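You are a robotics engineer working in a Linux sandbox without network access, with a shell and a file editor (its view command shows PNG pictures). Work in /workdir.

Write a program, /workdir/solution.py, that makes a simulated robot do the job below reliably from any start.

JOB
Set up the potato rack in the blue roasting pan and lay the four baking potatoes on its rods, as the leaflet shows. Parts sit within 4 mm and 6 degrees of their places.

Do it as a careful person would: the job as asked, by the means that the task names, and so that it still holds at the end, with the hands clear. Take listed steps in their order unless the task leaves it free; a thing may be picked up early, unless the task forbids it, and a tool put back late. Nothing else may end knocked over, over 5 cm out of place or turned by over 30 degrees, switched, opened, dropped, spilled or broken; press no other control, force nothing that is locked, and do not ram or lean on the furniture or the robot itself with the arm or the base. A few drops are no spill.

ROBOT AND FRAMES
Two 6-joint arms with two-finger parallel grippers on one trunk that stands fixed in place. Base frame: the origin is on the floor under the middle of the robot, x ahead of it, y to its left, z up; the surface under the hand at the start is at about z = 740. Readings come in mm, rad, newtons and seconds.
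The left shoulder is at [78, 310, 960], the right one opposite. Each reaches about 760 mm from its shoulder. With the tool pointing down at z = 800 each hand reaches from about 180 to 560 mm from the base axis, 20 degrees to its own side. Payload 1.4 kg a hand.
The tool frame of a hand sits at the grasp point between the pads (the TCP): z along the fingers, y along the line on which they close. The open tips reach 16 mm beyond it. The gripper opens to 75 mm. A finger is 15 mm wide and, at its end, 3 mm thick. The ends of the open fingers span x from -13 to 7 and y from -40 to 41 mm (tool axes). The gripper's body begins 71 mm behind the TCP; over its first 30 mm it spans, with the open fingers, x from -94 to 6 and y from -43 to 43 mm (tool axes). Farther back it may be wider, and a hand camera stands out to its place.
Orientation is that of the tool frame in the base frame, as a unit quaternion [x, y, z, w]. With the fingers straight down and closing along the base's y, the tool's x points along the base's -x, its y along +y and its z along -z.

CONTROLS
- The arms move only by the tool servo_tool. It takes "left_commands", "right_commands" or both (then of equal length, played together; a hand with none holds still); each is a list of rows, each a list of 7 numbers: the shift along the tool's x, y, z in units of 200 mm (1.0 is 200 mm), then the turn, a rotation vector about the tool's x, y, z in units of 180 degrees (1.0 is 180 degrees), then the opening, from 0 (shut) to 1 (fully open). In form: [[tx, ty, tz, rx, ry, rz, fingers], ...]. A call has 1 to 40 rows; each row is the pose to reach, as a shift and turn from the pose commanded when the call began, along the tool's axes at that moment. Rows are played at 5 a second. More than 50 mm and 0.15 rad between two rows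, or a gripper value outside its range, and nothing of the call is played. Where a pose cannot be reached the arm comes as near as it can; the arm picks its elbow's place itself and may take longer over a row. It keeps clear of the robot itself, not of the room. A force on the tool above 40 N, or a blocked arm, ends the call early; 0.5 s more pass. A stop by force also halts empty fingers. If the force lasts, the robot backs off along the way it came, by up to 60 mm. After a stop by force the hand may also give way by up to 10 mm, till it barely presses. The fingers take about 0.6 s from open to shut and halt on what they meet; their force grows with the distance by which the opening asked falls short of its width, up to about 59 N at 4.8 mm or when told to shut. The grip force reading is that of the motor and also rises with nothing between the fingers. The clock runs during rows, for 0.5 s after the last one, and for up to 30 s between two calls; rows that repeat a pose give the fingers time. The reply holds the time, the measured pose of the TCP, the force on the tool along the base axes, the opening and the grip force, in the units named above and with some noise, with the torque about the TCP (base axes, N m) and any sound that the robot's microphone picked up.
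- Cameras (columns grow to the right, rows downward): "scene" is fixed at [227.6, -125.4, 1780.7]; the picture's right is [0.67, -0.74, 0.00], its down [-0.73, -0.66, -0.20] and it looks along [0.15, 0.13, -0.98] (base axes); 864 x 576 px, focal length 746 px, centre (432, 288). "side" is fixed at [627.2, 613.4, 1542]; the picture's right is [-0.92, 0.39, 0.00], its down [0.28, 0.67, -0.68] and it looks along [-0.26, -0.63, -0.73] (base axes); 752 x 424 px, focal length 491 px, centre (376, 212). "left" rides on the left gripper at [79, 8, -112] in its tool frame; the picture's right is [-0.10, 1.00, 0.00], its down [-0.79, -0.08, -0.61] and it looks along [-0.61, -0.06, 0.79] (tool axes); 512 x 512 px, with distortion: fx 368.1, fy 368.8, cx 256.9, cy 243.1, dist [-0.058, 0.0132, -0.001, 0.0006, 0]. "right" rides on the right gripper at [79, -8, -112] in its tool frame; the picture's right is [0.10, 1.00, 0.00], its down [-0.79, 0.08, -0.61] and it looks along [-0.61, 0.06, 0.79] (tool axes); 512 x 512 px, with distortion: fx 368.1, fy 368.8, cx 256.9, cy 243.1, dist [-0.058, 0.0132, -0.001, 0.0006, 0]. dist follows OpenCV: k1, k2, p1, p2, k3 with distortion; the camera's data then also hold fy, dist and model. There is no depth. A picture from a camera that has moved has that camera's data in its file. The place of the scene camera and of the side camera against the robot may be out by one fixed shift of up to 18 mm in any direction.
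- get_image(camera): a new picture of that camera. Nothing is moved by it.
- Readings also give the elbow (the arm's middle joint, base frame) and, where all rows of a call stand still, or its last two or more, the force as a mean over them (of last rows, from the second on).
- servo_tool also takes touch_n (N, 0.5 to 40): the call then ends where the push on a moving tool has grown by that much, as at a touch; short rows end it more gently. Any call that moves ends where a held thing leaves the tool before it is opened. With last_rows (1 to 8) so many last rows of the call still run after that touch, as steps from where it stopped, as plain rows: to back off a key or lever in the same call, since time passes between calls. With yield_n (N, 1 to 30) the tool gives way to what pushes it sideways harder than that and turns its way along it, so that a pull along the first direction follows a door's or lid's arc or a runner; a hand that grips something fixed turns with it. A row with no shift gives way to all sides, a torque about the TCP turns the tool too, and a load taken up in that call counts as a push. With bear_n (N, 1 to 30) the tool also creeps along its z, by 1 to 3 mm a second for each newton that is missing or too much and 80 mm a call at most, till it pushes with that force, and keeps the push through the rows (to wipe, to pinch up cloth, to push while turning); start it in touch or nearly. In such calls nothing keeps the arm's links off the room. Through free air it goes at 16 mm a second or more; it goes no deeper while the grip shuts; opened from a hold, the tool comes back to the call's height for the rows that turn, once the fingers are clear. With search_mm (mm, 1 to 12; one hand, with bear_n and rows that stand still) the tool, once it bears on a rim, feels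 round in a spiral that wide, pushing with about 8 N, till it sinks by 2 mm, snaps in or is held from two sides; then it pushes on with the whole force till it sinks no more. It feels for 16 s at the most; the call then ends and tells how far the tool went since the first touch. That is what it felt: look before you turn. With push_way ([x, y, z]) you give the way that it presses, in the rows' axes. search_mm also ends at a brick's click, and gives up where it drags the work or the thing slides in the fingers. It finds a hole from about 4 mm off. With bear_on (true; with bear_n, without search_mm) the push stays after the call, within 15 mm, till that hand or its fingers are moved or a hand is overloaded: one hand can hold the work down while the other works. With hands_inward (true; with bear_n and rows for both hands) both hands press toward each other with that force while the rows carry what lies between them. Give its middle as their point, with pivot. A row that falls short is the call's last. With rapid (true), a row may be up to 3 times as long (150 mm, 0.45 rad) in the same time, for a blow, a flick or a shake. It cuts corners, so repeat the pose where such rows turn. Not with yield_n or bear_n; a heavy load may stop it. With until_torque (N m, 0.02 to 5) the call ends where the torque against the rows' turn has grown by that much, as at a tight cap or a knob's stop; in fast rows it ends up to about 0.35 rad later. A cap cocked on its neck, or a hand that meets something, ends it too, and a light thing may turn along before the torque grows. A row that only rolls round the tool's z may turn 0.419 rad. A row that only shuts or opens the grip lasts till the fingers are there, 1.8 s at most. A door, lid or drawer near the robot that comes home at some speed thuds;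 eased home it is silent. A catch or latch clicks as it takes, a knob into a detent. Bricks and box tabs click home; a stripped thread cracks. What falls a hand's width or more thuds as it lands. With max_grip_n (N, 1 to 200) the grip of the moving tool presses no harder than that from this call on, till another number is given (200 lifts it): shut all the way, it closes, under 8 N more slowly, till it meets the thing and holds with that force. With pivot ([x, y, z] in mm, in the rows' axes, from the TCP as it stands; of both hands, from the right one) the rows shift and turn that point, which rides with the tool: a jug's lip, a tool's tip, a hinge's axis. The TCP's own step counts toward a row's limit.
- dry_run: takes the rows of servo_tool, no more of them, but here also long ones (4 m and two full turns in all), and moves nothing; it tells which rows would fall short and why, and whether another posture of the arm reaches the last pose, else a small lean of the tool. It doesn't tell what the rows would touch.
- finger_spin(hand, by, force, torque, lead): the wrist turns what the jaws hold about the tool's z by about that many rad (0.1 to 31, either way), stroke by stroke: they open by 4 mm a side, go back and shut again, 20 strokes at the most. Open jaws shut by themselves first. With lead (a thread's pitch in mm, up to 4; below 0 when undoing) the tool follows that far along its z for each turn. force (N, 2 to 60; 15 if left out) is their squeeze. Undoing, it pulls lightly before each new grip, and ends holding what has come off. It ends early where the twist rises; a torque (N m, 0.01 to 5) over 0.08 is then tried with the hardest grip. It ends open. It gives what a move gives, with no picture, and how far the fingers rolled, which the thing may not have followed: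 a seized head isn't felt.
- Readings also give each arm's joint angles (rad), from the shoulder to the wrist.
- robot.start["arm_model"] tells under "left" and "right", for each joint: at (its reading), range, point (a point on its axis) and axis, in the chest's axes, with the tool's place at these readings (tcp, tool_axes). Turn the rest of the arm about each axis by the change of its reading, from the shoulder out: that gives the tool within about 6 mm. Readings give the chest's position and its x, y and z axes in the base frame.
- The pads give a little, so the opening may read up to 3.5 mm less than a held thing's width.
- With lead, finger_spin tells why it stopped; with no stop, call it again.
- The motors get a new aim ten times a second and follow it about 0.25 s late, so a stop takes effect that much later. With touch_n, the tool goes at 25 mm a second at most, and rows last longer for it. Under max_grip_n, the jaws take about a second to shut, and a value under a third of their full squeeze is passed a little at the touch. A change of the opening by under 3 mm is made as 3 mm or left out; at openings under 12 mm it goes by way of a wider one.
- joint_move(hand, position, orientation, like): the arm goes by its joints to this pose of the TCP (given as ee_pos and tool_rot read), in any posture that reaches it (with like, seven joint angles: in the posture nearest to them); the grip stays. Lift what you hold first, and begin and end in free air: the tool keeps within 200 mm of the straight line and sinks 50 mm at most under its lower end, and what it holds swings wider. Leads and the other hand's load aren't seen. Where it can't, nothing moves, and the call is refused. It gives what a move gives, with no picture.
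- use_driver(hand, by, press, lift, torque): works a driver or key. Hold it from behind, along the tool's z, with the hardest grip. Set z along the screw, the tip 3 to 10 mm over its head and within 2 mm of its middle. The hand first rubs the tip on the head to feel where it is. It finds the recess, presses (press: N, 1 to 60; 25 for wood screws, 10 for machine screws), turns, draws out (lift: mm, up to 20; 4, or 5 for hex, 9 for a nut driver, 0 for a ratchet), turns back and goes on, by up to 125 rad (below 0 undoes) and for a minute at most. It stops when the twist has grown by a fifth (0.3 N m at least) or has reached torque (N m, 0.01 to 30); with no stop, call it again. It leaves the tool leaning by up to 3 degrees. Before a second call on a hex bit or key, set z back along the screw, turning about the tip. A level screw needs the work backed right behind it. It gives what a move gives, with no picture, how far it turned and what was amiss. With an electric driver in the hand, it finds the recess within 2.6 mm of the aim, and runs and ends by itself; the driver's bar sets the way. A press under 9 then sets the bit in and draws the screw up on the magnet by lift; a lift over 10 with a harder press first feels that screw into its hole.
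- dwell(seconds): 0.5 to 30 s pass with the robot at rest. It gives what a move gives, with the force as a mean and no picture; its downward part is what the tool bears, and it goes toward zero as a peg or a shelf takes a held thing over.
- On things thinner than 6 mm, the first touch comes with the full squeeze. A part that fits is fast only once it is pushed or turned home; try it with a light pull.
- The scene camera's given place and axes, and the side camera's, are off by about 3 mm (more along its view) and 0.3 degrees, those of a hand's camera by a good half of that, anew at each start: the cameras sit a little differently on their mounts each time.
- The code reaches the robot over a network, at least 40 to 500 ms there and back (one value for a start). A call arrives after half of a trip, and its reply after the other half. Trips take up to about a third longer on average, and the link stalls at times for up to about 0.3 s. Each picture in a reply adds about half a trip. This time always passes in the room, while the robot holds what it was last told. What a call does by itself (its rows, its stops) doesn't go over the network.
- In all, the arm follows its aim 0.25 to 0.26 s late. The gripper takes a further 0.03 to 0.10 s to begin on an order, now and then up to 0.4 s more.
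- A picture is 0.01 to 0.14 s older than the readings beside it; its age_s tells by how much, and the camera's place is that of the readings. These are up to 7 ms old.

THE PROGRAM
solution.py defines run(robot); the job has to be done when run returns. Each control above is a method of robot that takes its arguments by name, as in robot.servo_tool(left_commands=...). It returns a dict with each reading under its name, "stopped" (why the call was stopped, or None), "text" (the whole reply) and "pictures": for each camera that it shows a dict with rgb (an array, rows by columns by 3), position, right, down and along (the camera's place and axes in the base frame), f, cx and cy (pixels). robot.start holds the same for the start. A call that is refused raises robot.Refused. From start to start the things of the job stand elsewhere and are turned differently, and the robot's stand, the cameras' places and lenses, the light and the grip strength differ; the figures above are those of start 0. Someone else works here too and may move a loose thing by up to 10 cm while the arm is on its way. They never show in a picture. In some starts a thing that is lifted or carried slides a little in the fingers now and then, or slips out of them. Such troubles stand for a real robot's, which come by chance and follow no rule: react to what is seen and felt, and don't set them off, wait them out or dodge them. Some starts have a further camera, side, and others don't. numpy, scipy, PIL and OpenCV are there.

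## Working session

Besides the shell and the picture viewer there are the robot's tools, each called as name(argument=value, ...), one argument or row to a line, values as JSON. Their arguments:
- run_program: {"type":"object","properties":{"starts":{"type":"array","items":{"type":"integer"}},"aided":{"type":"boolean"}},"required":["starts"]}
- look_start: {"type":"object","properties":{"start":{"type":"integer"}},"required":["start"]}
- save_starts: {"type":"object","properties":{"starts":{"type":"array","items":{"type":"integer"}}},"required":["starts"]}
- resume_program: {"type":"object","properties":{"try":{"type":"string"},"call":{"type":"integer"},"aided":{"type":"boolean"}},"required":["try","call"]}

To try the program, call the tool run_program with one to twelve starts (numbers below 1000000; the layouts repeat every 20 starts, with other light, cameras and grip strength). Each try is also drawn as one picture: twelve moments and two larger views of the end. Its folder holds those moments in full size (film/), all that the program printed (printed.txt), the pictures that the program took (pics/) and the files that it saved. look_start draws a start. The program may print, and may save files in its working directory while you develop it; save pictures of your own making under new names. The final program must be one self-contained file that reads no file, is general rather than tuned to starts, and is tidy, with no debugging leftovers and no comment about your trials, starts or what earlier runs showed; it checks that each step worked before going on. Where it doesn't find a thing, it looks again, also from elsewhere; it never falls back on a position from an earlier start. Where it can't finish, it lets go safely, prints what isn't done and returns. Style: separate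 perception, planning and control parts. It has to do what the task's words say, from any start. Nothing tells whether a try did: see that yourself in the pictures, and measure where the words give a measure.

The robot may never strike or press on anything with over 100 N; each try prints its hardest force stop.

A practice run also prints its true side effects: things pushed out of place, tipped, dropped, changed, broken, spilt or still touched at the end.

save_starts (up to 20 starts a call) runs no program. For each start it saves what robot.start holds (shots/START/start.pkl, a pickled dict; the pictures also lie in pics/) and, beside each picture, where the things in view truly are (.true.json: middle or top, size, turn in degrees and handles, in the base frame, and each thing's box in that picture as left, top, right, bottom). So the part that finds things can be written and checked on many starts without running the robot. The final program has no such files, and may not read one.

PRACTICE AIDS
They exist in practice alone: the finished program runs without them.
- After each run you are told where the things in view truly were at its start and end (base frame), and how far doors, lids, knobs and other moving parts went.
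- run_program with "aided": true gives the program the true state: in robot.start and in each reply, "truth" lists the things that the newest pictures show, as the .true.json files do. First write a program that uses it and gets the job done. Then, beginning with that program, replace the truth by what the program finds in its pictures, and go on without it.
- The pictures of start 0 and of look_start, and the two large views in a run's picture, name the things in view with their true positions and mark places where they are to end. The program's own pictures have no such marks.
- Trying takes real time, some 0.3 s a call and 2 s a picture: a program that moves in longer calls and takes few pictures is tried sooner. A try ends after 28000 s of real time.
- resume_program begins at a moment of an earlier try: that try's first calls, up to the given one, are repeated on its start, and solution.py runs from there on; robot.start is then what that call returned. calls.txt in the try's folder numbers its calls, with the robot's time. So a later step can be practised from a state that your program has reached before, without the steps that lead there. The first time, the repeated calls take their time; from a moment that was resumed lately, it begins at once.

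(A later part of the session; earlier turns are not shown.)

```bash
cd /workdir && cat src/45_world.py src/50_arm.py src/55_station.py
```

```text
def plate_seat(side):
    return shift(0, 110 * side, PAN_FLOOR)


def rod_seat(x):
    return flat_pose(x, 0, ROD_SEAT, 90)


def potato_seat(place):
    return flat_pose(*place, POTATO_SEAT, 90)


class Workplace:
    """What is known of the things on the table. Parts of the rack are kept in the pan's frame."""

    def __init__(self, calibration, room, found):
        self.calibration, self.room = calibration, room
        self.pan = Landmark(PAN_OUTLINE, PAN, calibration, found["pan"])
        self.holder = Landmark(HOLDER[0], HOLDER, calibration, found["holder"])
        self.rest = Landmark(REST[0], REST, calibration, found["rest"])
        self.potatoes = [Potato(T) for T in found["potatoes"]]
        self.plates, self.rods, self.in_hand, self.last_plate = [], [], None, None
        room.put(("leaflet",), shift(self.pan.pose[0, 3] + 100, self.pan.pose[1, 3], TABLE_Z) @ pose(rot_y(30)),
                 (0, -240, 0), (100, 240, 320))
        room.put(("others",), shift(0, self.rest.pose[1, 3] - 130, TABLE_Z), (330, -400, 0), (800, 0, 120))
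        self.refresh()

    def rack(self):
        """The parts that are in the pan, as boxes by name."""
        boxes = {("plate", side): ((-81, 110 * side - 4, 0), (81, 110 * side + 4, 56)) for side in self.plates}
        boxes.update({("rod", x): ((x - 4, -122, ROD_SEAT - 4), (x + 4, 122, ROD_SEAT + 4)) for x in self.rods})
        return boxes

    @property
    def laid(self):
        return {potato.place: potato for potato in self.potatoes if potato.place}

    def refresh(self):
        """Tells the room where things are now."""
        room, pan = self.room, self.pan.pose
        room.table = self.calibration.table
        room.boxes = {name: box for name, box in room.boxes.items() if name[0] in ("leaflet", "others")}
        room.put(("pan",), pan, (-85, -135, 0), (85, 135, 28))
        room.put(("holder",), self.holder.pose, (-38, -88, 0), (38, 88, 58 if len(self.plates) < 2 else 18))
        room.put(("rest",), self.rest.pose, (-122, -66, 0), (122, 66, 30))
        for name, (low, high) in self.rack().items():
            room.put(name, pan, low, high, 4 if name[0] == "rod" else 0)
        for potato in self.potatoes:
            if potato is not self.in_hand:
                room.put(("potato", potato), potato.pose, (-44, -27, -21), (44, 27, 21), 17)

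    def others(self, potato):
        return [other for other in self.potatoes if other is not potato]

    def beside_potatoes(self, view):
        for potato in self.laid.values():
            view = view.without(potato.vertices, 8)
        return view

    def plate_top(self, side):
        return PlateTop().covered(((x - 7, -125 - 110 * side, 37), (x + 7, 125 - 110 * side, 51)) for x in self.rods)

    def see_pan(self, view):
        return self.pan.sight(self.beside_potatoes(view), self.rack().values())

    def see_plate(self, view, pan, side):
        """The pose of a plate that stands in the pan, or None if it isn't seen there."""
        seat, shapes, doubt = pan @ plate_seat(side), [self.plate_top(side)], spread(2.5, 2, 1.2, 1.5, 0.3, 0.5)
        starts = [seat @ shift(x, 0, 0) for x in (0, -3, 3, -6, 6)]
        starts += [self.last_plate @ shift(x, 0, 0) for x in (0, -1.5, 1.5) if self.last_plate is not None]
        fit = max((fit_shape(shapes, [view], seat, doubt, (12, 8, 5, 3, 2), T) for T in starts
                   if norm(T[:3, 3] - seat[:3, 3]) < 10), key=lambda fit: fit.count)
        if not fit.good(50, 0.65):
            return None
        self.last_plate = fit.pose
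        return fit.pose

    def see_rod(self, view, pan, x):
        """Whether a rod is seen to lie in its notches at both ends."""
        shapes = [Placed(self.plate_top(side), plate_seat(side)) for side in self.plates]
        plates = max((fit_shape(shapes, [view], pan, spread(4, 3, 2, 0.4, 0.4, 0.8), (10, 6, 4, 3, 2), pan @ shift(*way, 0))
                      for way in ((0, 0), (5, 0), (-5, 0), (0, 5), (0, -5))), key=lambda fit: fit.count)
        seat = plates.pose @ rod_seat(x)
        rod = fit_shape([RodShaft(-1)], [view], seat, spread(0.1, 3, 3, 0.01, 2, 2), (14, 8, 5, 5))
        ends = apply(inv(seat) @ rod.pose, [(-110, 0, 0), (110, 0, 0)])
        note('rod check',view.index,plates.count,round(plates.share,2),rod.count,round(rod.share,2),ends[:,1:].ravel())
        return plates.good(80, 0.6) and rod.good(12, 0.6) and norm(ends[:, 1:], axis=1).max() < 3.5

    def see_rack(self, view, T, doubt):
        """The pose of the finished rack, going by its rods and plates; None if it isn't seen near T."""
        shapes = ([Placed(RodShaft(1), rod_seat(x)) for x in self.rods]
                  + [Placed(self.plate_top(side), plate_seat(side)) for side in self.plates])
        view = self.beside_potatoes(view)
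        starts = [T @ shift(0, k * doubt[1], 0) for k in ((0, 1.3, -1.3) if doubt[1] > 1 else (0,))]
        fit = max((fit_shape(shapes, [view], T, doubt, (22, 14, 8, 5, 3, 2), start) for start in starts),
                  key=lambda fit: fit.count)
        note('rack seen',view.index,fit.count,round(fit.share,2),tw(inv(T)@fit.pose))
        return fit.pose if fit.good(12, 0.35) else None


# ======================================================================================
# CONTROL
# ======================================================================================

class Trouble(Exception):
    """A step didn't go as planned."""


class Arm:
    """Drives one arm by its joints, allowing for their friction and play."""

    LAG = np.array([0.22, 0.95, 0.45, 0.42, 0.35, 0.35]) * DEG
    GIVE = np.array([0, 0.65, 2.1, 4.4, 4.4, 0]) * DEG / 1000
    SCATTER = np.array([0.08, 0.2, 0.25, 0.22, 0.14, 0.14]) * DEG

    def __init__(self, robot, hand, calibration, room):
        self.robot, self.hand, self.calibration = robot, hand, calibration
        self.chain, self.plan = calibration.chains[hand], Planner(hand, calibration, room)
        self.other = self.held = self.origin = None
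        self.balls, self.weight, self.width = np.zeros((0, 4)), 0.0, 0.0
        self.slack, self.droop, self.push = np.zeros(6), np.zeros(6), np.zeros(6)
        self.reply = robot.start
        self.readings = self._read(robot.start)
        self.aim = self.readings.copy()
        self.grip = 1.0
        self.mounts = [inv(self.chain.forward(self.readings)) @ View(hand, robot.start["pictures"][hand]).given]

    # ---- what the arm knows of itself

    @property
    def angles(self):
        return self.calibration.angles(self.hand, self.readings, self.slack)

    @property
    def tool(self):
        return self.chain.forward(self.angles)

    @property
    def opening(self):
        return self.reply[self.hand + "_gripper_width"]

    @property
    def mount(self):
        first = self.mounts[0]
        return first @ from_twist(np.median([to_twist(inv(first) @ m) for m in self.mounts], axis=0))

    def _read(self, reply):
        """The joint readings, made finer by the reading of the tool's place."""
        q = np.array(reply[self.hand + "_joint angles"])[Chain.JOINTS]
        place = self.chain.forward(q)[:3, 3]
        J = self.chain.jacobian(q, shift(*place))[:3]
        miss = np.array(reply[self.hand + "_ee_pos"]) - place
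        return q + J.T @ np.linalg.solve(J @ J.T + 250 ** 2 * np.eye(3), miss)

    def _moved_to(self, readings):
        play = np.maximum(self.calibration.play(self.hand), 0.03 * DEG)
        self.slack = np.clip(self.slack + (readings - self.readings) / play, -1, 1)
        self.readings = readings

    def look(self):
        view = View(self.hand, self.robot.get_image(camera=self.hand)["pictures"][self.hand])
        if len(self.mounts) < 25:
            self.mounts.append(inv(self.chain.forward(self.readings)) @ view.given)
        readings = self.chain.inverse(view.given @ inv(self.mount), self.readings)
        if readings is not None:
            self._moved_to(readings)
        view.ride(self.readings, self.slack, self.mount, self.opening)
        view.pose = self.calibration.camera(view)
        return view

    def hold(self, held):
        """Notes the pose of a part in the tool's frame."""
        self.held, self.plan.load = held, moved_balls(held, self.balls)

    def take(self, held, load):
        """Shuts the fingers on a part that is expected at this pose in the tool's frame."""
        self.fingers(0, load.force)
        if self.opening < 0.6 * load.width:
            raise Trouble("the fingers missed the %s" % load.name)
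        self.balls, self.weight, self.width, self.origin = load.balls, load.weight, self.opening, self.tool
        self.hold(held)

    def let_go(self, opening):
        self.held, self.weight, self.width, self.plan.load = None, 0.0, 0.0, np.zeros((0, 4))
        self.fingers(opening)

    def pause(self):
        """Waits till all is at rest, and gives up a part that is no longer between the fingers."""
        self.reply = self.robot.dwell(seconds=1.5)
        if self.opening < 0.6 * self.width:
            self.let_go(0)

    def sag(self):
        """By how much the aims have to lead the joints for the weight of the arm and its load."""
        return self.droop + self.weight * self.GIVE * self.chain.jacobian(self.readings, shift(*self.tool[:3, 3]))[2]

    # ---- moves

    def _play(self, aims, **options):
        """Sends joint aims as rows, in as many calls as that takes."""
        for k in range(0, len(aims), 40):
            origin, part = inv(self.chain.forward(self.aim)), aims[k:k + 40]
            twists = [to_twist(origin @ self.chain.forward(aim)) for aim in part]
            rows = [[*(t[:3] / 200).tolist(), *(t[3:] / np.pi).tolist(), float(self.grip)] for t in twists]
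            self.reply = self.robot.servo_tool(**{self.hand + "_commands": rows}, **options)
            self.aim = part[-1]
            if self.reply["stopped"] or "as far as the arm can" in self.reply["text"]:
                self._moved_to(self._read(self.reply))
                self.aim = self.readings.copy()
                raise Trouble("the move ended early: %s" % (self.reply["stopped"] or "out of reach"))
            if self.opening < 0.6 * self.width:
                raise Trouble("what the %s hand held has left it" % self.hand)

    def follow(self, path, learn=True):
        """Goes through a list of true joint angles, each aim leading its joint by the joint's lag."""
        offsets, play = self.calibration.offsets(self.hand), self.calibration.play(self.hand)
        at, way, turned_at, aims, sag = self.angles, np.zeros(6), self.readings, [], self.sag()
        for q in path:
            moves = np.abs(q - at) > 0.04 * DEG
            turned_at = np.where(moves & (np.sign(q - at) * way < 0), at - offsets + play * way, turned_at)
            way, at = np.where(moves, np.sign(q - at), way), np.where(moves, q, at)
            wanted = np.where(way != 0, at - offsets + play * way, self.readings)
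            aims.append(wanted + sag + self.LAG * way + self.push * (self.push * way > 0))
        self._play(self._within_limits(aims) + [aims[-1]])
        self._moved_to(turned_at)
        self._moved_to(self._read(self.reply))
        if learn:
            went = (self.readings - turned_at) * way > 0.08 * DEG
            gain = np.interp(self.readings[2], [45 * DEG, 65 * DEG], [0.1, 0.35])
            self.droop += gain * went * (self.aim - self.readings - sag - self.LAG * way)
            self.push = (~went) * way * (np.abs(self.push) * (self.push * way > 0) + 0.12 * DEG)

    def _within_limits(self, aims):
        """The same aims, with more in between wherever two lie too far apart for one row."""
        rows = [self.aim]
        for aim in aims:
            way = to_twist(inv(self.chain.forward(rows[-1])) @ self.chain.forward(aim))
            count = int(max(norm(way[:3]) / 45, norm(way[3:]) / 0.135)) + 1
            rows += [rows[-1] + (aim - rows[-1]) * k / count for k in range(1, count + 1)]
        return rows[1:]

    def travel(self, T, step=36.0):
        """Goes to a pose by a way that is clear of everything."""
        self.plan.other_arm = self.other.plan.balls(self.other.angles)
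        waypoints = self.plan.route(self.angles, T)
        if waypoints is None:
            raise Trouble("no free way for the %s arm" % self.hand)
        path = [q for a, b in zip([self.angles] + waypoints, waypoints) for q in self.plan.between(a, b, step)]
        before = path[-2] if len(path) > 1 else self.angles
        self.follow(path[:-1] + [before + (path[-1] - before) * t for t in (0.6, 0.9, 1.0)])

    def line(self, T, step=12.0, learn=True):
        path = self.plan.straight(self.angles, T, step)
        if path is None:
            raise Trouble("the %s arm can't reach there" % self.hand)
        self.follow(path, learn)

    def rise(self, height):
        """Goes straight up or, where the arm is stretched too far for that, up by the shoulder's turn."""
        path = self.plan.straight(self.angles, lifted(self.tool, height), 12)
        self.follow(path or self.plan.between(self.angles, self.plan.raised(self.angles, self.tool, height), 12))

    def above(self, point, goal, height):
        """The tool's pose from which the shoulder's turn will sink a frame on the tool onto its goal."""
        q = self.plan.angles(goal @ inv(point), 0.02, self.angles)
        if q is None:
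            raise Trouble("the %s arm can't reach there" % self.hand)
        return self.chain.forward(self.plan.raised(q, goal, height))

    def miss(self, point, goal, tolerance, hover=None):
        """How far a frame on the tool is from its goal, in tolerances, and how each joint changes that.

        A frame that is to hover above the goal is judged where the shoulder's turn will sink it to.
        """
        frame = self.tool @ point
        error, J = to_twist(inv(frame) @ goal), self.chain.jacobian(self.angles, frame)
        if hover is not None:
            up = goal[:3, 2] @ frame[:3, :3]
            height, climb = -up @ error[:3], up @ J[:3]
            error, J = error + J[:, 1] * height / climb[1], J - np.outer(J[:, 1], climb) / climb[1]
            error[2], J[2] = hover - height, climb
        return error / tolerance, J / tolerance[:, None]

    def settle(self, point, goal, tolerance, hover=None):
        """Nudges the joints that do most good until a frame on the tool is near enough its goal.

        Returns whether it was near enough already.
        """
        for nudges in range(6):
            error, J = self.miss(point, goal, tolerance, hover)
            if np.abs(error).max() < (1.0 if nudges else 1.25):
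                return not nudges
            error, best = error - np.clip(error, -0.25, 0.25), (np.inf, None)
            for used in itertools.product((0, 1), repeat=6):
                A = J * used
                change = np.linalg.solve(A.T @ A + np.eye(6) / (3 * DEG) ** 2, A.T @ error)
                cost = norm(error - A @ change) ** 2 + norm(A * self.SCATTER) ** 2 + norm(change / (3 * DEG)) ** 2
                if any(used) and cost < best[0]:
                    best = (cost, change)
            self.follow([self.angles + best[1]])
        return False

    def sink(self, point, depth, press=0.0):
        """Lowers a frame on the tool by the shoulder alone, so that no other joint can jump.

        The shoulder's aim goes on by `press` mm. Returns how far the frame has come down.
        """
        frame, count = self.tool @ point, 3 + int((depth + press) / 4)
        depths = np.linspace(1 / count, 1, count) * (depth + press)
        self.follow([self.plan.raised(self.angles, frame, -depth) for depth in depths], learn=False)
        return frame[2, 3] - (self.tool @ point)[2, 3]

    def fingers(self, opening, force=None):
        """Opens or shuts the fingers where the hand is. A gentle grip takes longer to shut."""
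        self.grip, self.plan.opening = opening / 75, opening
        options = {"max_grip_n": force} if force else {}
        self._play([self.readings + self.sag()] * (7 if force and force < 100 else 2), **options)
        self._moved_to(self._read(self.reply))


class Station:
    """The two arms and what they know of the table; finds the things, at the start and after trouble."""

    LANDMARKS = ("pan", "holder", "rest")

    def __init__(self, robot):
        self.robot, self.room = robot, Room()
        self.calibration = Calibration({hand: Chain(robot.start, hand) for hand in HANDS})
        self.arms = {hand: Arm(robot, hand, self.calibration, self.room) for hand in HANDS}
        self.arms["left"].other, self.arms["right"].other = self.arms["right"], self.arms["left"]
        self.scene_shift = np.eye(4)
        self.place = self.surveyed = None

    def overview(self):
        view = View("scene", self.robot.get_image(camera="scene")["pictures"]["scene"])
        view.pose = self.scene_shift @ view.given
        return view

    def park(self, arm):
        T = pose(DOWN, (280, 440 * SIDE[arm.hand], 960))
        if norm(to_twist(inv(T) @ arm.tool) * [1, 1, 1, 100, 100, 100]) > 25:
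            arm.travel(T)

    def look_at(self, arm, target, yaw, pitch, distance, row_angle, gap=25.0):
        """Takes a picture of a point from as near to the given way as the arm can."""
        arm.plan.other_arm = arm.other.plan.balls(arm.other.angles)
        changes = itertools.product((0, 12, -12, 25, -25, 45, -45), (0, 8, -8, 16, -16, 26), (0, -25, 30, 60))
        changes = sorted((abs(a) / 15 + abs(b) / 8 + abs(c) / 25, a, b, c) for a, b, c in changes)
        T = arm.plan.cheapest(((cost, aim_camera(arm.mount, target, yaw + a, pitch + b, distance + c, row_angle))
                               for cost, a, b, c in changes), gap)
        if T is None:
            raise Trouble("the %s arm has no place to look from" % arm.hand)
        arm.travel(T)
        return arm.look()

    def look_round(self, enough):
        """Surveys the table from above and, till enough is found, through the hands' cameras."""
        found = survey(self.overview())
        for hand, y in (("left", 280), ("left", 40), ("right", -40), ("right", -300)):
            arm = self.arms[hand]
            if not enough(found) and arm.held is None:
                found = survey(self.look_at(arm, (500, y, TABLE_Z), 0, 0, 360, 10, 60), found)
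                self.park(arm)
        return found

    def find_things(self):
        self.room.boxes, self.place = {}, None
        self.room.put(("unknown",), shift(0, 0, TABLE_Z), (300, -700, 0), (800, 500, 100))
        for arm in self.arms.values():
            arm.fingers(0)
            self.park(arm)
        found = self.look_round(lambda found: all(found[name] is not None for name in self.LANDMARKS))
        for name in self.LANDMARKS:
            if found[name] is None:
                raise Trouble("the %s isn't to be seen" % name)
        place = Workplace(self.calibration, self.room, found)
        for arm in self.arms.values():
            self.calibrate(arm, place)
            self.park(arm)
        error = place.pan.pose @ inv(found["pan"])
        self.scene_shift = error @ self.scene_shift
        self.surveyed = {name: error @ found[name] for name in self.LANDMARKS}
        place.rest.moved_to(self.surveyed["rest"])
        place.potatoes = [Potato(error @ T) for T in found["potatoes"]]
        place.refresh()
        self.place = place

    def calibrate(self, arm, place):
        """Looks at the pan and the holder from several sides, coming nearer as the arm's errors become known."""
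        ways = [(20, 0, 330, 0.1), (55, 5, 310, 0.25), (90, 15, 280, 0.4), (25, 25, 240, 0.1),
                (0, 5, 330, 0.1), (40, 15, 300, 0.1), (70, 5, 330, 0.2), (10, 20, 280, 0.1)]
        seen = 0
        for yaw, pitch, distance, share in ways:
            target = (1 - share) * place.pan.pose[:3, 3] + share * place.holder.pose[:3, 3] + [0, 0, 20]
            view = self.look_at(arm, target, -SIDE[arm.hand] * yaw, pitch, distance, 12, (70, 50, 40, 35)[seen])
            if place.pan.sight(view) is not None or place.pan.find_again(view) is not None:
                place.holder.sight(view)
                place.refresh()
                seen += 1
            if seen == 4:
                return
        raise Trouble("the %s hand's camera doesn't find the pan" % arm.hand)

    def locate(self, arm, name):
        """Takes a closer look at a landmark that is known only from afar, and returns it."""
        landmark = getattr(self.place, name)
        if landmark.vague:
            self.park(arm.other)
            view = self.look_at(arm, landmark.pose[:3, 3], heading(landmark.pose), 5, 340, 9)
            if landmark.sight(view) is None and landmark.find_again(view) is None:
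                raise Trouble("the %s isn't to be seen" % name)
            self.place.refresh()
        return landmark

    def approach(self, arm, name, T):
        """Brings the tool to a pose in a landmark's frame, and returns the landmark's pose as seen from there."""
        landmark = self.locate(arm, name)
        arm.travel(landmark.pose @ T)
        seen = landmark.sight(arm.look())
        if seen is None:
            raise Trouble("the %s isn't where it was" % name)
        return seen

    def withdraw(self):
        """Brings both hands up and out of the way, with whatever they still hold."""
        for arm in self.arms.values():
            arm.pause()
            if arm.tool[2, 3] < TABLE_Z + 130:
                arm.rise(50)
        for arm in self.arms.values():
            self.park(arm)

    def take_stock(self):
        """Looks where the things are now, as some may have been moved or dropped."""
        place, held = self.place, self.place.in_hand
        if not any(arm.held is not None for arm in self.arms.values()):
            held = place.in_hand = None
        found = self.look_round(lambda found: len(found["potatoes"]) + (held is not None) >= 4)
        for name in self.LANDMARKS:
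            before, landmark = self.surveyed[name], getattr(place, name)
            if found[name] is not None:
                self.surveyed[name] = now = facing(found[name], before[:3, 0])
                if norm(to_twist(inv(before) @ now) * [1, 1, 0, 0, 0, 100]) > 6:
                    note('MOVED',name,tw(inv(before)@now))
                    landmark.moved_to(now)
                    continue
            landmark.touched(2.5)
        potatoes = [] if held is None else [held]
        for T in found["potatoes"]:
            laid = [potato for potato in place.laid.values() if norm(potato.pose[:2, 3] - T[:2, 3]) < 10]
            potatoes.append(laid[0] if laid else Potato(T))
        place.potatoes = potatoes[:4]
        place.refresh()
        self.locate(min(self.arms.values(), key=lambda arm: arm.held is not None), "pan")

    def attempt(self, step):
        """Runs a step, and after trouble takes stock and runs it again. Returns whether it got done."""
        for tries in range(step.PATIENCE):
            try:
                if tries:
                    self.withdraw()
                if tries and self.place is not None:
                    self.take_stock()
                step.run()
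                return True
            except (Trouble, self.robot.Refused) as trouble:
                print("Trouble with %s: %s" % (step.name, trouble))
                note('TROUBLE',step.name,trouble,len(VIEWS))
        return False

    def stand_down(self):
        """Puts back what a hand still holds, and parks the arms."""
        for arm in self.arms.values():
            with contextlib.suppress(Trouble, self.robot.Refused):
                arm.pause()
                if arm.held is not None:
                    with contextlib.suppress(Trouble):
                        arm.travel(lifted(arm.origin, 45))
                        arm.line(arm.origin, 3, False)
                    arm.let_go(min(arm.opening + 14, 75))
        with contextlib.suppress(Trouble, self.robot.Refused):
            self.withdraw()
```

```bash
cd /workdir && cat src/10_geometry.py src/20_view.py
```

```text
"""Sets up the potato rack in the roasting pan and lays the four potatoes on its rods.

The file has four parts: geometry, perception, planning and control. The job itself is at
the end. Lengths are in mm; poses are 4 x 4 matrices.
"""
import collections
import contextlib
import copy
import itertools

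import cv2
import numpy as np
from numpy.linalg import inv, norm
from scipy.linalg import block_diag
from scipy.ndimage import gaussian_filter1d
from scipy.spatial.transform import Rotation

# ======================================================================================
# GEOMETRY
# ======================================================================================

DEG = np.pi / 180
HANDS = ("left", "right")
SIDE = {"left": 1, "right": -1}
TABLE_Z = 740.0
DOWN = np.diag([-1.0, 1.0, -1.0])


def unit(v):
    v = np.asarray(v, float)
    return v / (norm(v, axis=-1, keepdims=True) + 1e-12)


def rot(vector):
    return cv2.Rodrigues(np.asarray(vector, float))[0]


def rotvec(matrix):
    return Rotation.from_matrix(matrix[:3, :3]).as_rotvec()


def rot_x(degrees):
    return rot([degrees * DEG, 0, 0])


def rot_y(degrees):
    return rot([0, degrees * DEG, 0])


def rot_z(degrees):
    return rot([0, 0, degrees * DEG])


def pose(rotation=np.eye(3), position=(0, 0, 0)):
    T = np.eye(4)
    T[:3, :3], T[:3, 3] = rotation, position
    return T


def shift(x, y, z):
    return pose(position=(x, y, z))


def flat_pose(x, y, z, yaw):
    return pose(rot_z(yaw), (x, y, z))


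def from_twist(twist):
    return pose(rot(twist[3:]), twist[:3])


def to_twist(T):
    return np.r_[T[:3, 3], rotvec(T)]


def apply(T, points):
    return np.asarray(points, float) @ T[:3, :3].T + T[:3, 3]


def heading(T):
    return np.arctan2(T[1, 0], T[0, 0]) / DEG


def spread(x, y, z, roll, pitch, yaw):
    """Standard deviations of a pose, in mm and degrees along its own axes."""
    return np.array([x, y, z, roll * DEG, pitch * DEG, yaw * DEG])


def facing(T, direction):
    """Of the two poses of a thing that is alike at both ends, the one whose x points this way."""
    return T if T[:3, 0] @ np.asarray(direction, float) >= 0 else T @ pose(rot_z(180))


def upright(T, direction):
    """Of the four poses of a thing that is alike on both sides too, the one that also has its z up."""
    return facing(T if T[2, 2] >= 0 else T @ pose(rot_x(180)), direction)


class Chain:
    """Kinematics of one arm, over its six real joints."""

    JOINTS = [0, 1, 3, 4, 5, 6]

    def __init__(self, start, hand):
        model, chest = start["arm_model"][hand], np.array(start["chest position"])
        self.at = np.array(model["at"])[self.JOINTS]
        self.range = np.array(model["range"])[self.JOINTS]
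        self.points = np.array(model["point"])[self.JOINTS] + chest
        self.axes = unit(np.array(model["axis"])[self.JOINTS])
        axes = Rotation.from_matrix(np.array(model["tool_axes"]).T).as_matrix()
        self.tool = pose(axes, np.array(model["tcp"]) + chest)

    def frames(self, q):
        """The tool's pose and each joint's point and axis."""
        R, p, points, axes = np.eye(3), np.zeros(3), [], []
        for point, axis, angle in zip(self.points, self.axes, q - self.at):
            points.append(R @ point + p)
            axes.append(R @ axis)
            turn = rot(axis * angle)
            p, R = p + R @ (point - turn @ point), R @ turn
        return pose(R, p) @ self.tool, np.array(points), np.array(axes)

    def forward(self, q):
        return self.frames(q)[0]

    def jacobian(self, q, frame):
        """How a frame that rides on the tool moves with each joint, along its own axes."""
        _, points, axes = self.frames(q)
        R = frame[:3, :3]
        return np.vstack([(np.cross(axes, frame[:3, 3] - points) @ R).T, (axes @ R).T])

    def inverse(self, T, seed):
        """The joint angles for a pose, or None if it is out of reach."""
        q, best = np.array(seed, float), np.inf
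        for step in range(60):
            F, points, axes = self.frames(q)
            error = np.r_[T[:3, 3] - F[:3, 3], 200 * rotvec(T[:3, :3] @ F[:3, :3].T)]
            size = norm(error)
            if size < 0.03:
                return q
            if step > 8 and size > 0.98 * best:
                break
            best = min(best, size)
            J = np.vstack([np.cross(axes, F[:3, 3] - points).T, 200 * axes.T])
            change = np.linalg.solve(J.T @ J + 10 * np.eye(6), J.T @ error)
            q = q + change * min(1.0, 0.4 / np.abs(change).max())
            q = np.clip(q, self.range[:, 0], self.range[:, 1])
            q[2] = max(q[2], 0.28)
        return None


# ======================================================================================
# PERCEPTION
# ======================================================================================

def blueness(colours):
    return np.log((colours[..., 2] + 8) / (colours[..., 0] + 8))


def white_balanced(rgb):
    """The picture with its colour cast taken out, judged by the things in it that are about grey."""
    image = rgb.astype(np.float32)
    few = image[::6, ::6].reshape(-1, 3)
    grey = few[(np.abs(blueness(few) - 0.05) < 0.22) & (few[:, 1] > 60) & (few.max(1) < 245)]
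    if len(grey) > 50:
        image *= np.median(grey[:, 1:2] / grey, axis=0)
    return image


class View:
    """One picture, with its lens and the pose that the camera is believed to have."""

    FINGER = np.array([(7, 0, 17), (7, 3, 17), (-4, 0, 17), (-4, 3, 17), (6, 27, -52), (6, 33, -71),
                       (6, 0, -71), (-68, 0, -71), (-68, 27, -71)], float)

    def __init__(self, name, picture):
        self.name, self.rgb = name, picture["rgb"]
        self.image = white_balanced(self.rgb)
        self.light = cv2.GaussianBlur(np.log(self.image.mean(2) + 20), (0, 0), 0.9)
        self.height, self.width = self.rgb.shape[:2]
        axes = np.array([picture["right"], picture["down"], picture["along"]]).T
        self.given = pose(Rotation.from_matrix(axes).as_matrix(), picture["position"])
        self.pose = self.given
        self.focal = np.array([picture["f"], picture.get("fy", picture["f"])], float)
        self.centre = np.array([picture["cx"], picture["cy"]], float) - 0.5
        self.dist = np.array(picture.get("dist", np.zeros(5)), float)
        self.free = np.ones((self.height, self.width), bool)
        self.joints = self.slack = self.mount = None

    def ride(self, joints, slack, mount, opening):
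        """Notes where a hand's camera was, and blanks out the hand's own fingers and body."""
        self.joints, self.slack, self.mount = joints, slack, mount
        hidden = np.zeros(self.free.shape, np.uint8)
        for side in (1, -1):
            finger = (self.FINGER + [0, opening / 2, 0]) * [1, side, 1]
            pixels = self.project(apply(self.pose @ inv(mount), finger))
            cv2.fillConvexPoly(hidden, cv2.convexHull(np.round(pixels).astype(np.int32)), 1)
        hidden[int(0.69 * self.height):] = 1
        self.free = cv2.dilate(hidden, np.ones((15, 15), np.uint8)) == 0

    def bare(self):
        """The same view without its picture, for keeping."""
        other = copy.copy(self)
        other.rgb = other.image = other.light = other.free = None
        return other

    def with_hand(self):
        """The same view with the fingers not blanked out, for what lies between them."""
        other = copy.copy(self)
        other.free = self.free.copy()
        other.free[:int(0.7 * self.height)] = True
        return other

    def without(self, points, margin=5):
        """The same view with the convex hull of these points blanked out."""
        other = copy.copy(self)
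        points = points[(points - self.eye) @ self.pose[:3, 2] > 10]
        if len(points) > 2:
            hull = cv2.convexHull(np.clip(self.project(points), -9999, 9999).astype(np.int32))
            hidden = cv2.fillConvexPoly(np.zeros(self.free.shape, np.uint8), hull, 1)
            other.free = self.free & (cv2.dilate(hidden, np.ones((2 * margin + 1,) * 2, np.uint8)) == 0)
        return other

    @property
    def eye(self):
        return self.pose[:3, 3]

    def project(self, points):
        X = (np.asarray(points, float) - self.eye) @ self.pose[:3, :3]
        depth = np.maximum(X[..., 2], 1e-3)
        x, y = X[..., 0] / depth, X[..., 1] / depth
        k1, k2, p1, p2, k3 = self.dist
        r2 = np.minimum(x * x + y * y, 2.0)
        gain = 1 + r2 * (k1 + r2 * (k2 + r2 * k3))
        bent = [x * gain + 2 * p1 * x * y + p2 * (r2 + 2 * x * x),
                y * gain + p1 * (r2 + 2 * y * y) + 2 * p2 * x * y]
        return np.stack(bent, -1) * self.focal + self.centre

    def rays(self, pixels):
        K = np.array([[self.focal[0], 0, self.centre[0]], [0, self.focal[1], self.centre[1]], [0, 0, 1]])
        flat = cv2.undistortPoints(np.asarray(pixels, float).reshape(-1, 1, 2), K, self.dist).reshape(-1, 2)
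        return np.c_[flat, np.ones(len(flat))] @ self.pose[:3, :3].T

    def on_level(self, pixels, z):
        rays = self.rays(pixels)
        return self.eye + rays * ((z - self.eye[2]) / rays[:, 2])[:, None]

    def sample(self, pixels, image=None):
        """Picture values at a two-dimensional array of pixel places."""
        image = self.image if image is None else image
        return cv2.remap(image, pixels.astype(np.float32), None, cv2.INTER_LINEAR,
                         borderMode=cv2.BORDER_REPLICATE)

    def shows(self, pixels, margin=3):
        """Which pixel places lie in the picture and are not behind the camera's own hand."""
        u, v = pixels[..., 0], pixels[..., 1]
        inside = (u > margin) & (v > margin) & (u < self.width - 1 - margin) & (v < self.height - 1 - margin)
        rows = np.clip(np.round(v), 0, self.height - 1).astype(int)
        columns = np.clip(np.round(u), 0, self.width - 1).astype(int)
        return inside & self.free[rows, columns]

    def profiles(self, pixels, normals, reach, along=2):
        """Colours across edges: the offsets in pixels, and one row of colours for each edge."""
        offsets = np.arange(-reach, reach + 0.01, 0.5)
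        lines = pixels[:, None] + normals[:, None] * offsets[None, :, None]
        tangents = np.c_[-normals[:, 1], normals[:, 0]][:, None]
        rows = [self.sample(lines + tangents * k) for k in range(-along, along + 1)]
        return offsets, np.mean(rows, 0)


def linear(colours):
    """Picture values made proportional to light, in which blur leaves an edge in its place."""
    return 255 * (np.maximum(colours, 0) / 255) ** 2.2


def slope(rows, blur=1.0):
    return np.gradient(gaussian_filter1d(rows, blur, axis=1), 0.5, axis=1)


def closeness(offsets, reach):
    return np.exp(-0.5 * (offsets / reach) ** 2) * (np.abs(offsets) <= reach)


def peaks(rows, offsets):
    """Place, height and index of the highest value in each row."""
    k = np.clip(rows.argmax(1), 1, len(offsets) - 2)
    i = np.arange(len(rows))
    a, b, c = rows[i, k - 1], rows[i, k], rows[i, k + 1]
    return offsets[k] + 0.5 * np.clip(0.5 * (a - c) / np.minimum(a - 2 * b + c, -1e-6), -1, 1), b, k


def behind_box(points, eye, low, high):
    rays = points - eye + 1e-9
    a, b = (np.asarray(low) - eye) / rays, (np.asarray(high) - eye) / rays
    enter, leave = np.minimum(a, b).max(1), np.maximum(a, b).min(1)
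    return (enter < leave) & (enter < 1) & (leave > 0)


class Shape:
    """A thing's edges, and how they are told in a picture.

    `covers` are boxes in its own frame that hide what lies behind them.
    """

    covers = ()

    def covered(self, boxes):
        other = copy.copy(self)
        other.covers = self.covers + tuple(boxes)
        return other

    def edges(self, eye, spacing):
        """Points and tangents of the edges that show from a place in the thing's own frame.

        The cross product of the tangent and the line of sight points out of the thing.
        """
        raise NotImplementedError

    def match(self, view, pixels, normals, reach):
        """How far along its normal each edge is found, and whether it is found at all."""
        offsets, colours = view.profiles(pixels, normals, reach + 2)
        strength = norm(slope(colours), axis=2)
        rough, _, k = peaks(strength * closeness(offsets, reach), offsets)
        found, _, _ = peaks(norm(slope(linear(colours)), axis=2) * (np.abs(offsets - rough[:, None]) < 1.8), offsets)
        return found, strength[np.arange(len(k)), k] > 5.0

    def find(self, view, T, reach):
        """How many points are looked for; and of those found, the points, their pixels and normals."""
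        points, pixels, normals = self.outline(view, T)
        if not len(points):
            return 0, points, pixels, normals
        offsets, ok = self.match(view, pixels, normals, reach)
        return len(points), points[ok], (pixels + normals * offsets[:, None])[ok], normals[ok]

    def scores(self, view, T, moves):
        """How well the edges lie on those of a picture (0 to 1), for each shift in the thing's frame."""
        points, _, normals = self.outline(view, T, 5.0)
        if not len(points):
            return np.zeros(len(moves))
        light = cv2.GaussianBlur(np.log(view.image + 20), (0, 0), 1.0)
        places = view.project(apply(T, points + moves[:, None]))
        down, right = (view.sample(places, np.gradient(light, axis=k)) for k in (0, 1))
        nx, ny = normals[:, :1], normals[:, 1:]
        strength = (np.abs(right * nx + down * ny) - np.abs(right * ny - down * nx)).max(2)
        return (np.clip(strength / 0.05, 0, 1) * view.shows(places)).mean(1)

    def outline(self, view, T, spacing=4.0):
        """The edges in a picture: points in the thing's frame, their pixels and their normals."""
        eye = apply(inv(T), view.eye)
        points, tangents = self.edges(eye, spacing / view.focal[0])
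        pixels = view.project(apply(T, points))
        steps = view.project(apply(T, points + 0.1 * tangents)) - pixels
        ahead = (apply(T, points) - view.eye) @ view.pose[:3, 2] > 15
        keep = ahead & view.shows(pixels) & (norm(steps, axis=1) > 1e-3)
        for low, high in self.covers:
            keep &= ~behind_box(points, eye, low, high)
        steps = unit(steps[keep])
        return points[keep], pixels[keep], np.c_[steps[:, 1], -steps[:, 0]]


class Fit:
    """A fitted pose, with the number and share of edge points that agree with it.

    `information` and `measured` tell what the pictures alone say of the pose.
    """

    def __init__(self, T, count=0, share=0.0, information=np.zeros((6, 6)), measured=None):
        self.pose, self.count, self.share = T, count, share
        self.information, self.measured = information, measured

    def good(self, count, share):
        return self.count >= count and self.share >= share


def fit_shape(shapes, views, guess, doubt, reaches=(6, 4, 3, 2), start=None):
    """Moves a shape until its edges lie on those of the pictures.

    It is held near the guess by `doubt`: standard deviations, or a covariance.
    """
    prior = np.diag(doubt ** -2.0) if doubt.ndim == 1 else inv(doubt)
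    T = guess if start is None else start
    probes = np.diag([0.01] * 3 + [1e-4] * 3)
    for reach in reaches:
        found, expected = [], 0
        for view, shape in itertools.product(views, shapes):
            sought, *matches = shape.find(view, T, reach)
            expected += sought
            found.append((view, *matches))
        if sum(len(f[1]) for f in found) < 6:
            return Fit(T)

        def misses(at):
            return np.concatenate([((v.project(apply(at, p)) - m) * n).sum(1) for v, p, m, n in found])

        r = misses(T)
        J = np.array([(misses(T @ from_twist(p)) - r) / p.sum() for p in probes]).T
        for scale in (1.0, 0.5, 0.25, 0.2):
            weights = 1 / (1 + (r / max(0.5, scale * reach)) ** 2) / max(1.0, 0.2 * reach) ** 2
            information = J.T @ (J * weights[:, None])
            pull = J.T @ (weights * r) + prior @ to_twist(inv(guess) @ T)
            T = T @ from_twist(-np.linalg.solve(information + prior, pull))
            r = misses(T)
    count = int((np.abs(r) < 1.2).sum())
    alone = -np.linalg.solve(information + 1e-3 * prior, J.T @ (weights * r))
    return Fit(T, count, count / expected, information, T @ from_twist(alone))


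def along_lines(starts, ends, eye, spacing):
    """Points on straight edges, evenly spread as seen from the eye; and the edge of each."""
    a, b = starts - eye, ends - eye
    angles = np.arccos(np.clip((unit(a) * unit(b)).sum(1), -1, 1))
    total = np.r_[0, np.cumsum(angles)]
    marks = np.arange(spacing / 2, total[-1], spacing)
    k = np.searchsorted(total, marks, "right") - 1
    t = (marks - total[k]) / angles[k]
    near, far = norm(a[k], axis=1) * np.sin(t * angles[k]), norm(b[k], axis=1) * np.sin((1 - t) * angles[k])
    t = (near / (near + far))[:, None]
    return starts[k] * (1 - t) + ends[k] * t, unit(ends - starts)[k], k


class Convex(Shape):
    """A convex thing, of which the silhouette is used."""

    def __init__(self, vertices):
        self.vertices = np.asarray(vertices, float)

    def edges(self, eye, spacing):
        rays = unit(self.vertices - eye)
        ahead = unit(rays.min(0) + rays.max(0))
        across = unit(np.cross(ahead, [0.3, 0.5, 0.8]))
        flat = rays @ np.c_[across, np.cross(ahead, across)] / np.maximum(rays @ ahead, 0.02)[:, None]
        hull = self.vertices[cv2.convexHull((1000 * flat).astype(np.float32), returnPoints=False).ravel()]
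        return along_lines(hull, np.roll(hull, -1, 0), eye, spacing)[:2]
```

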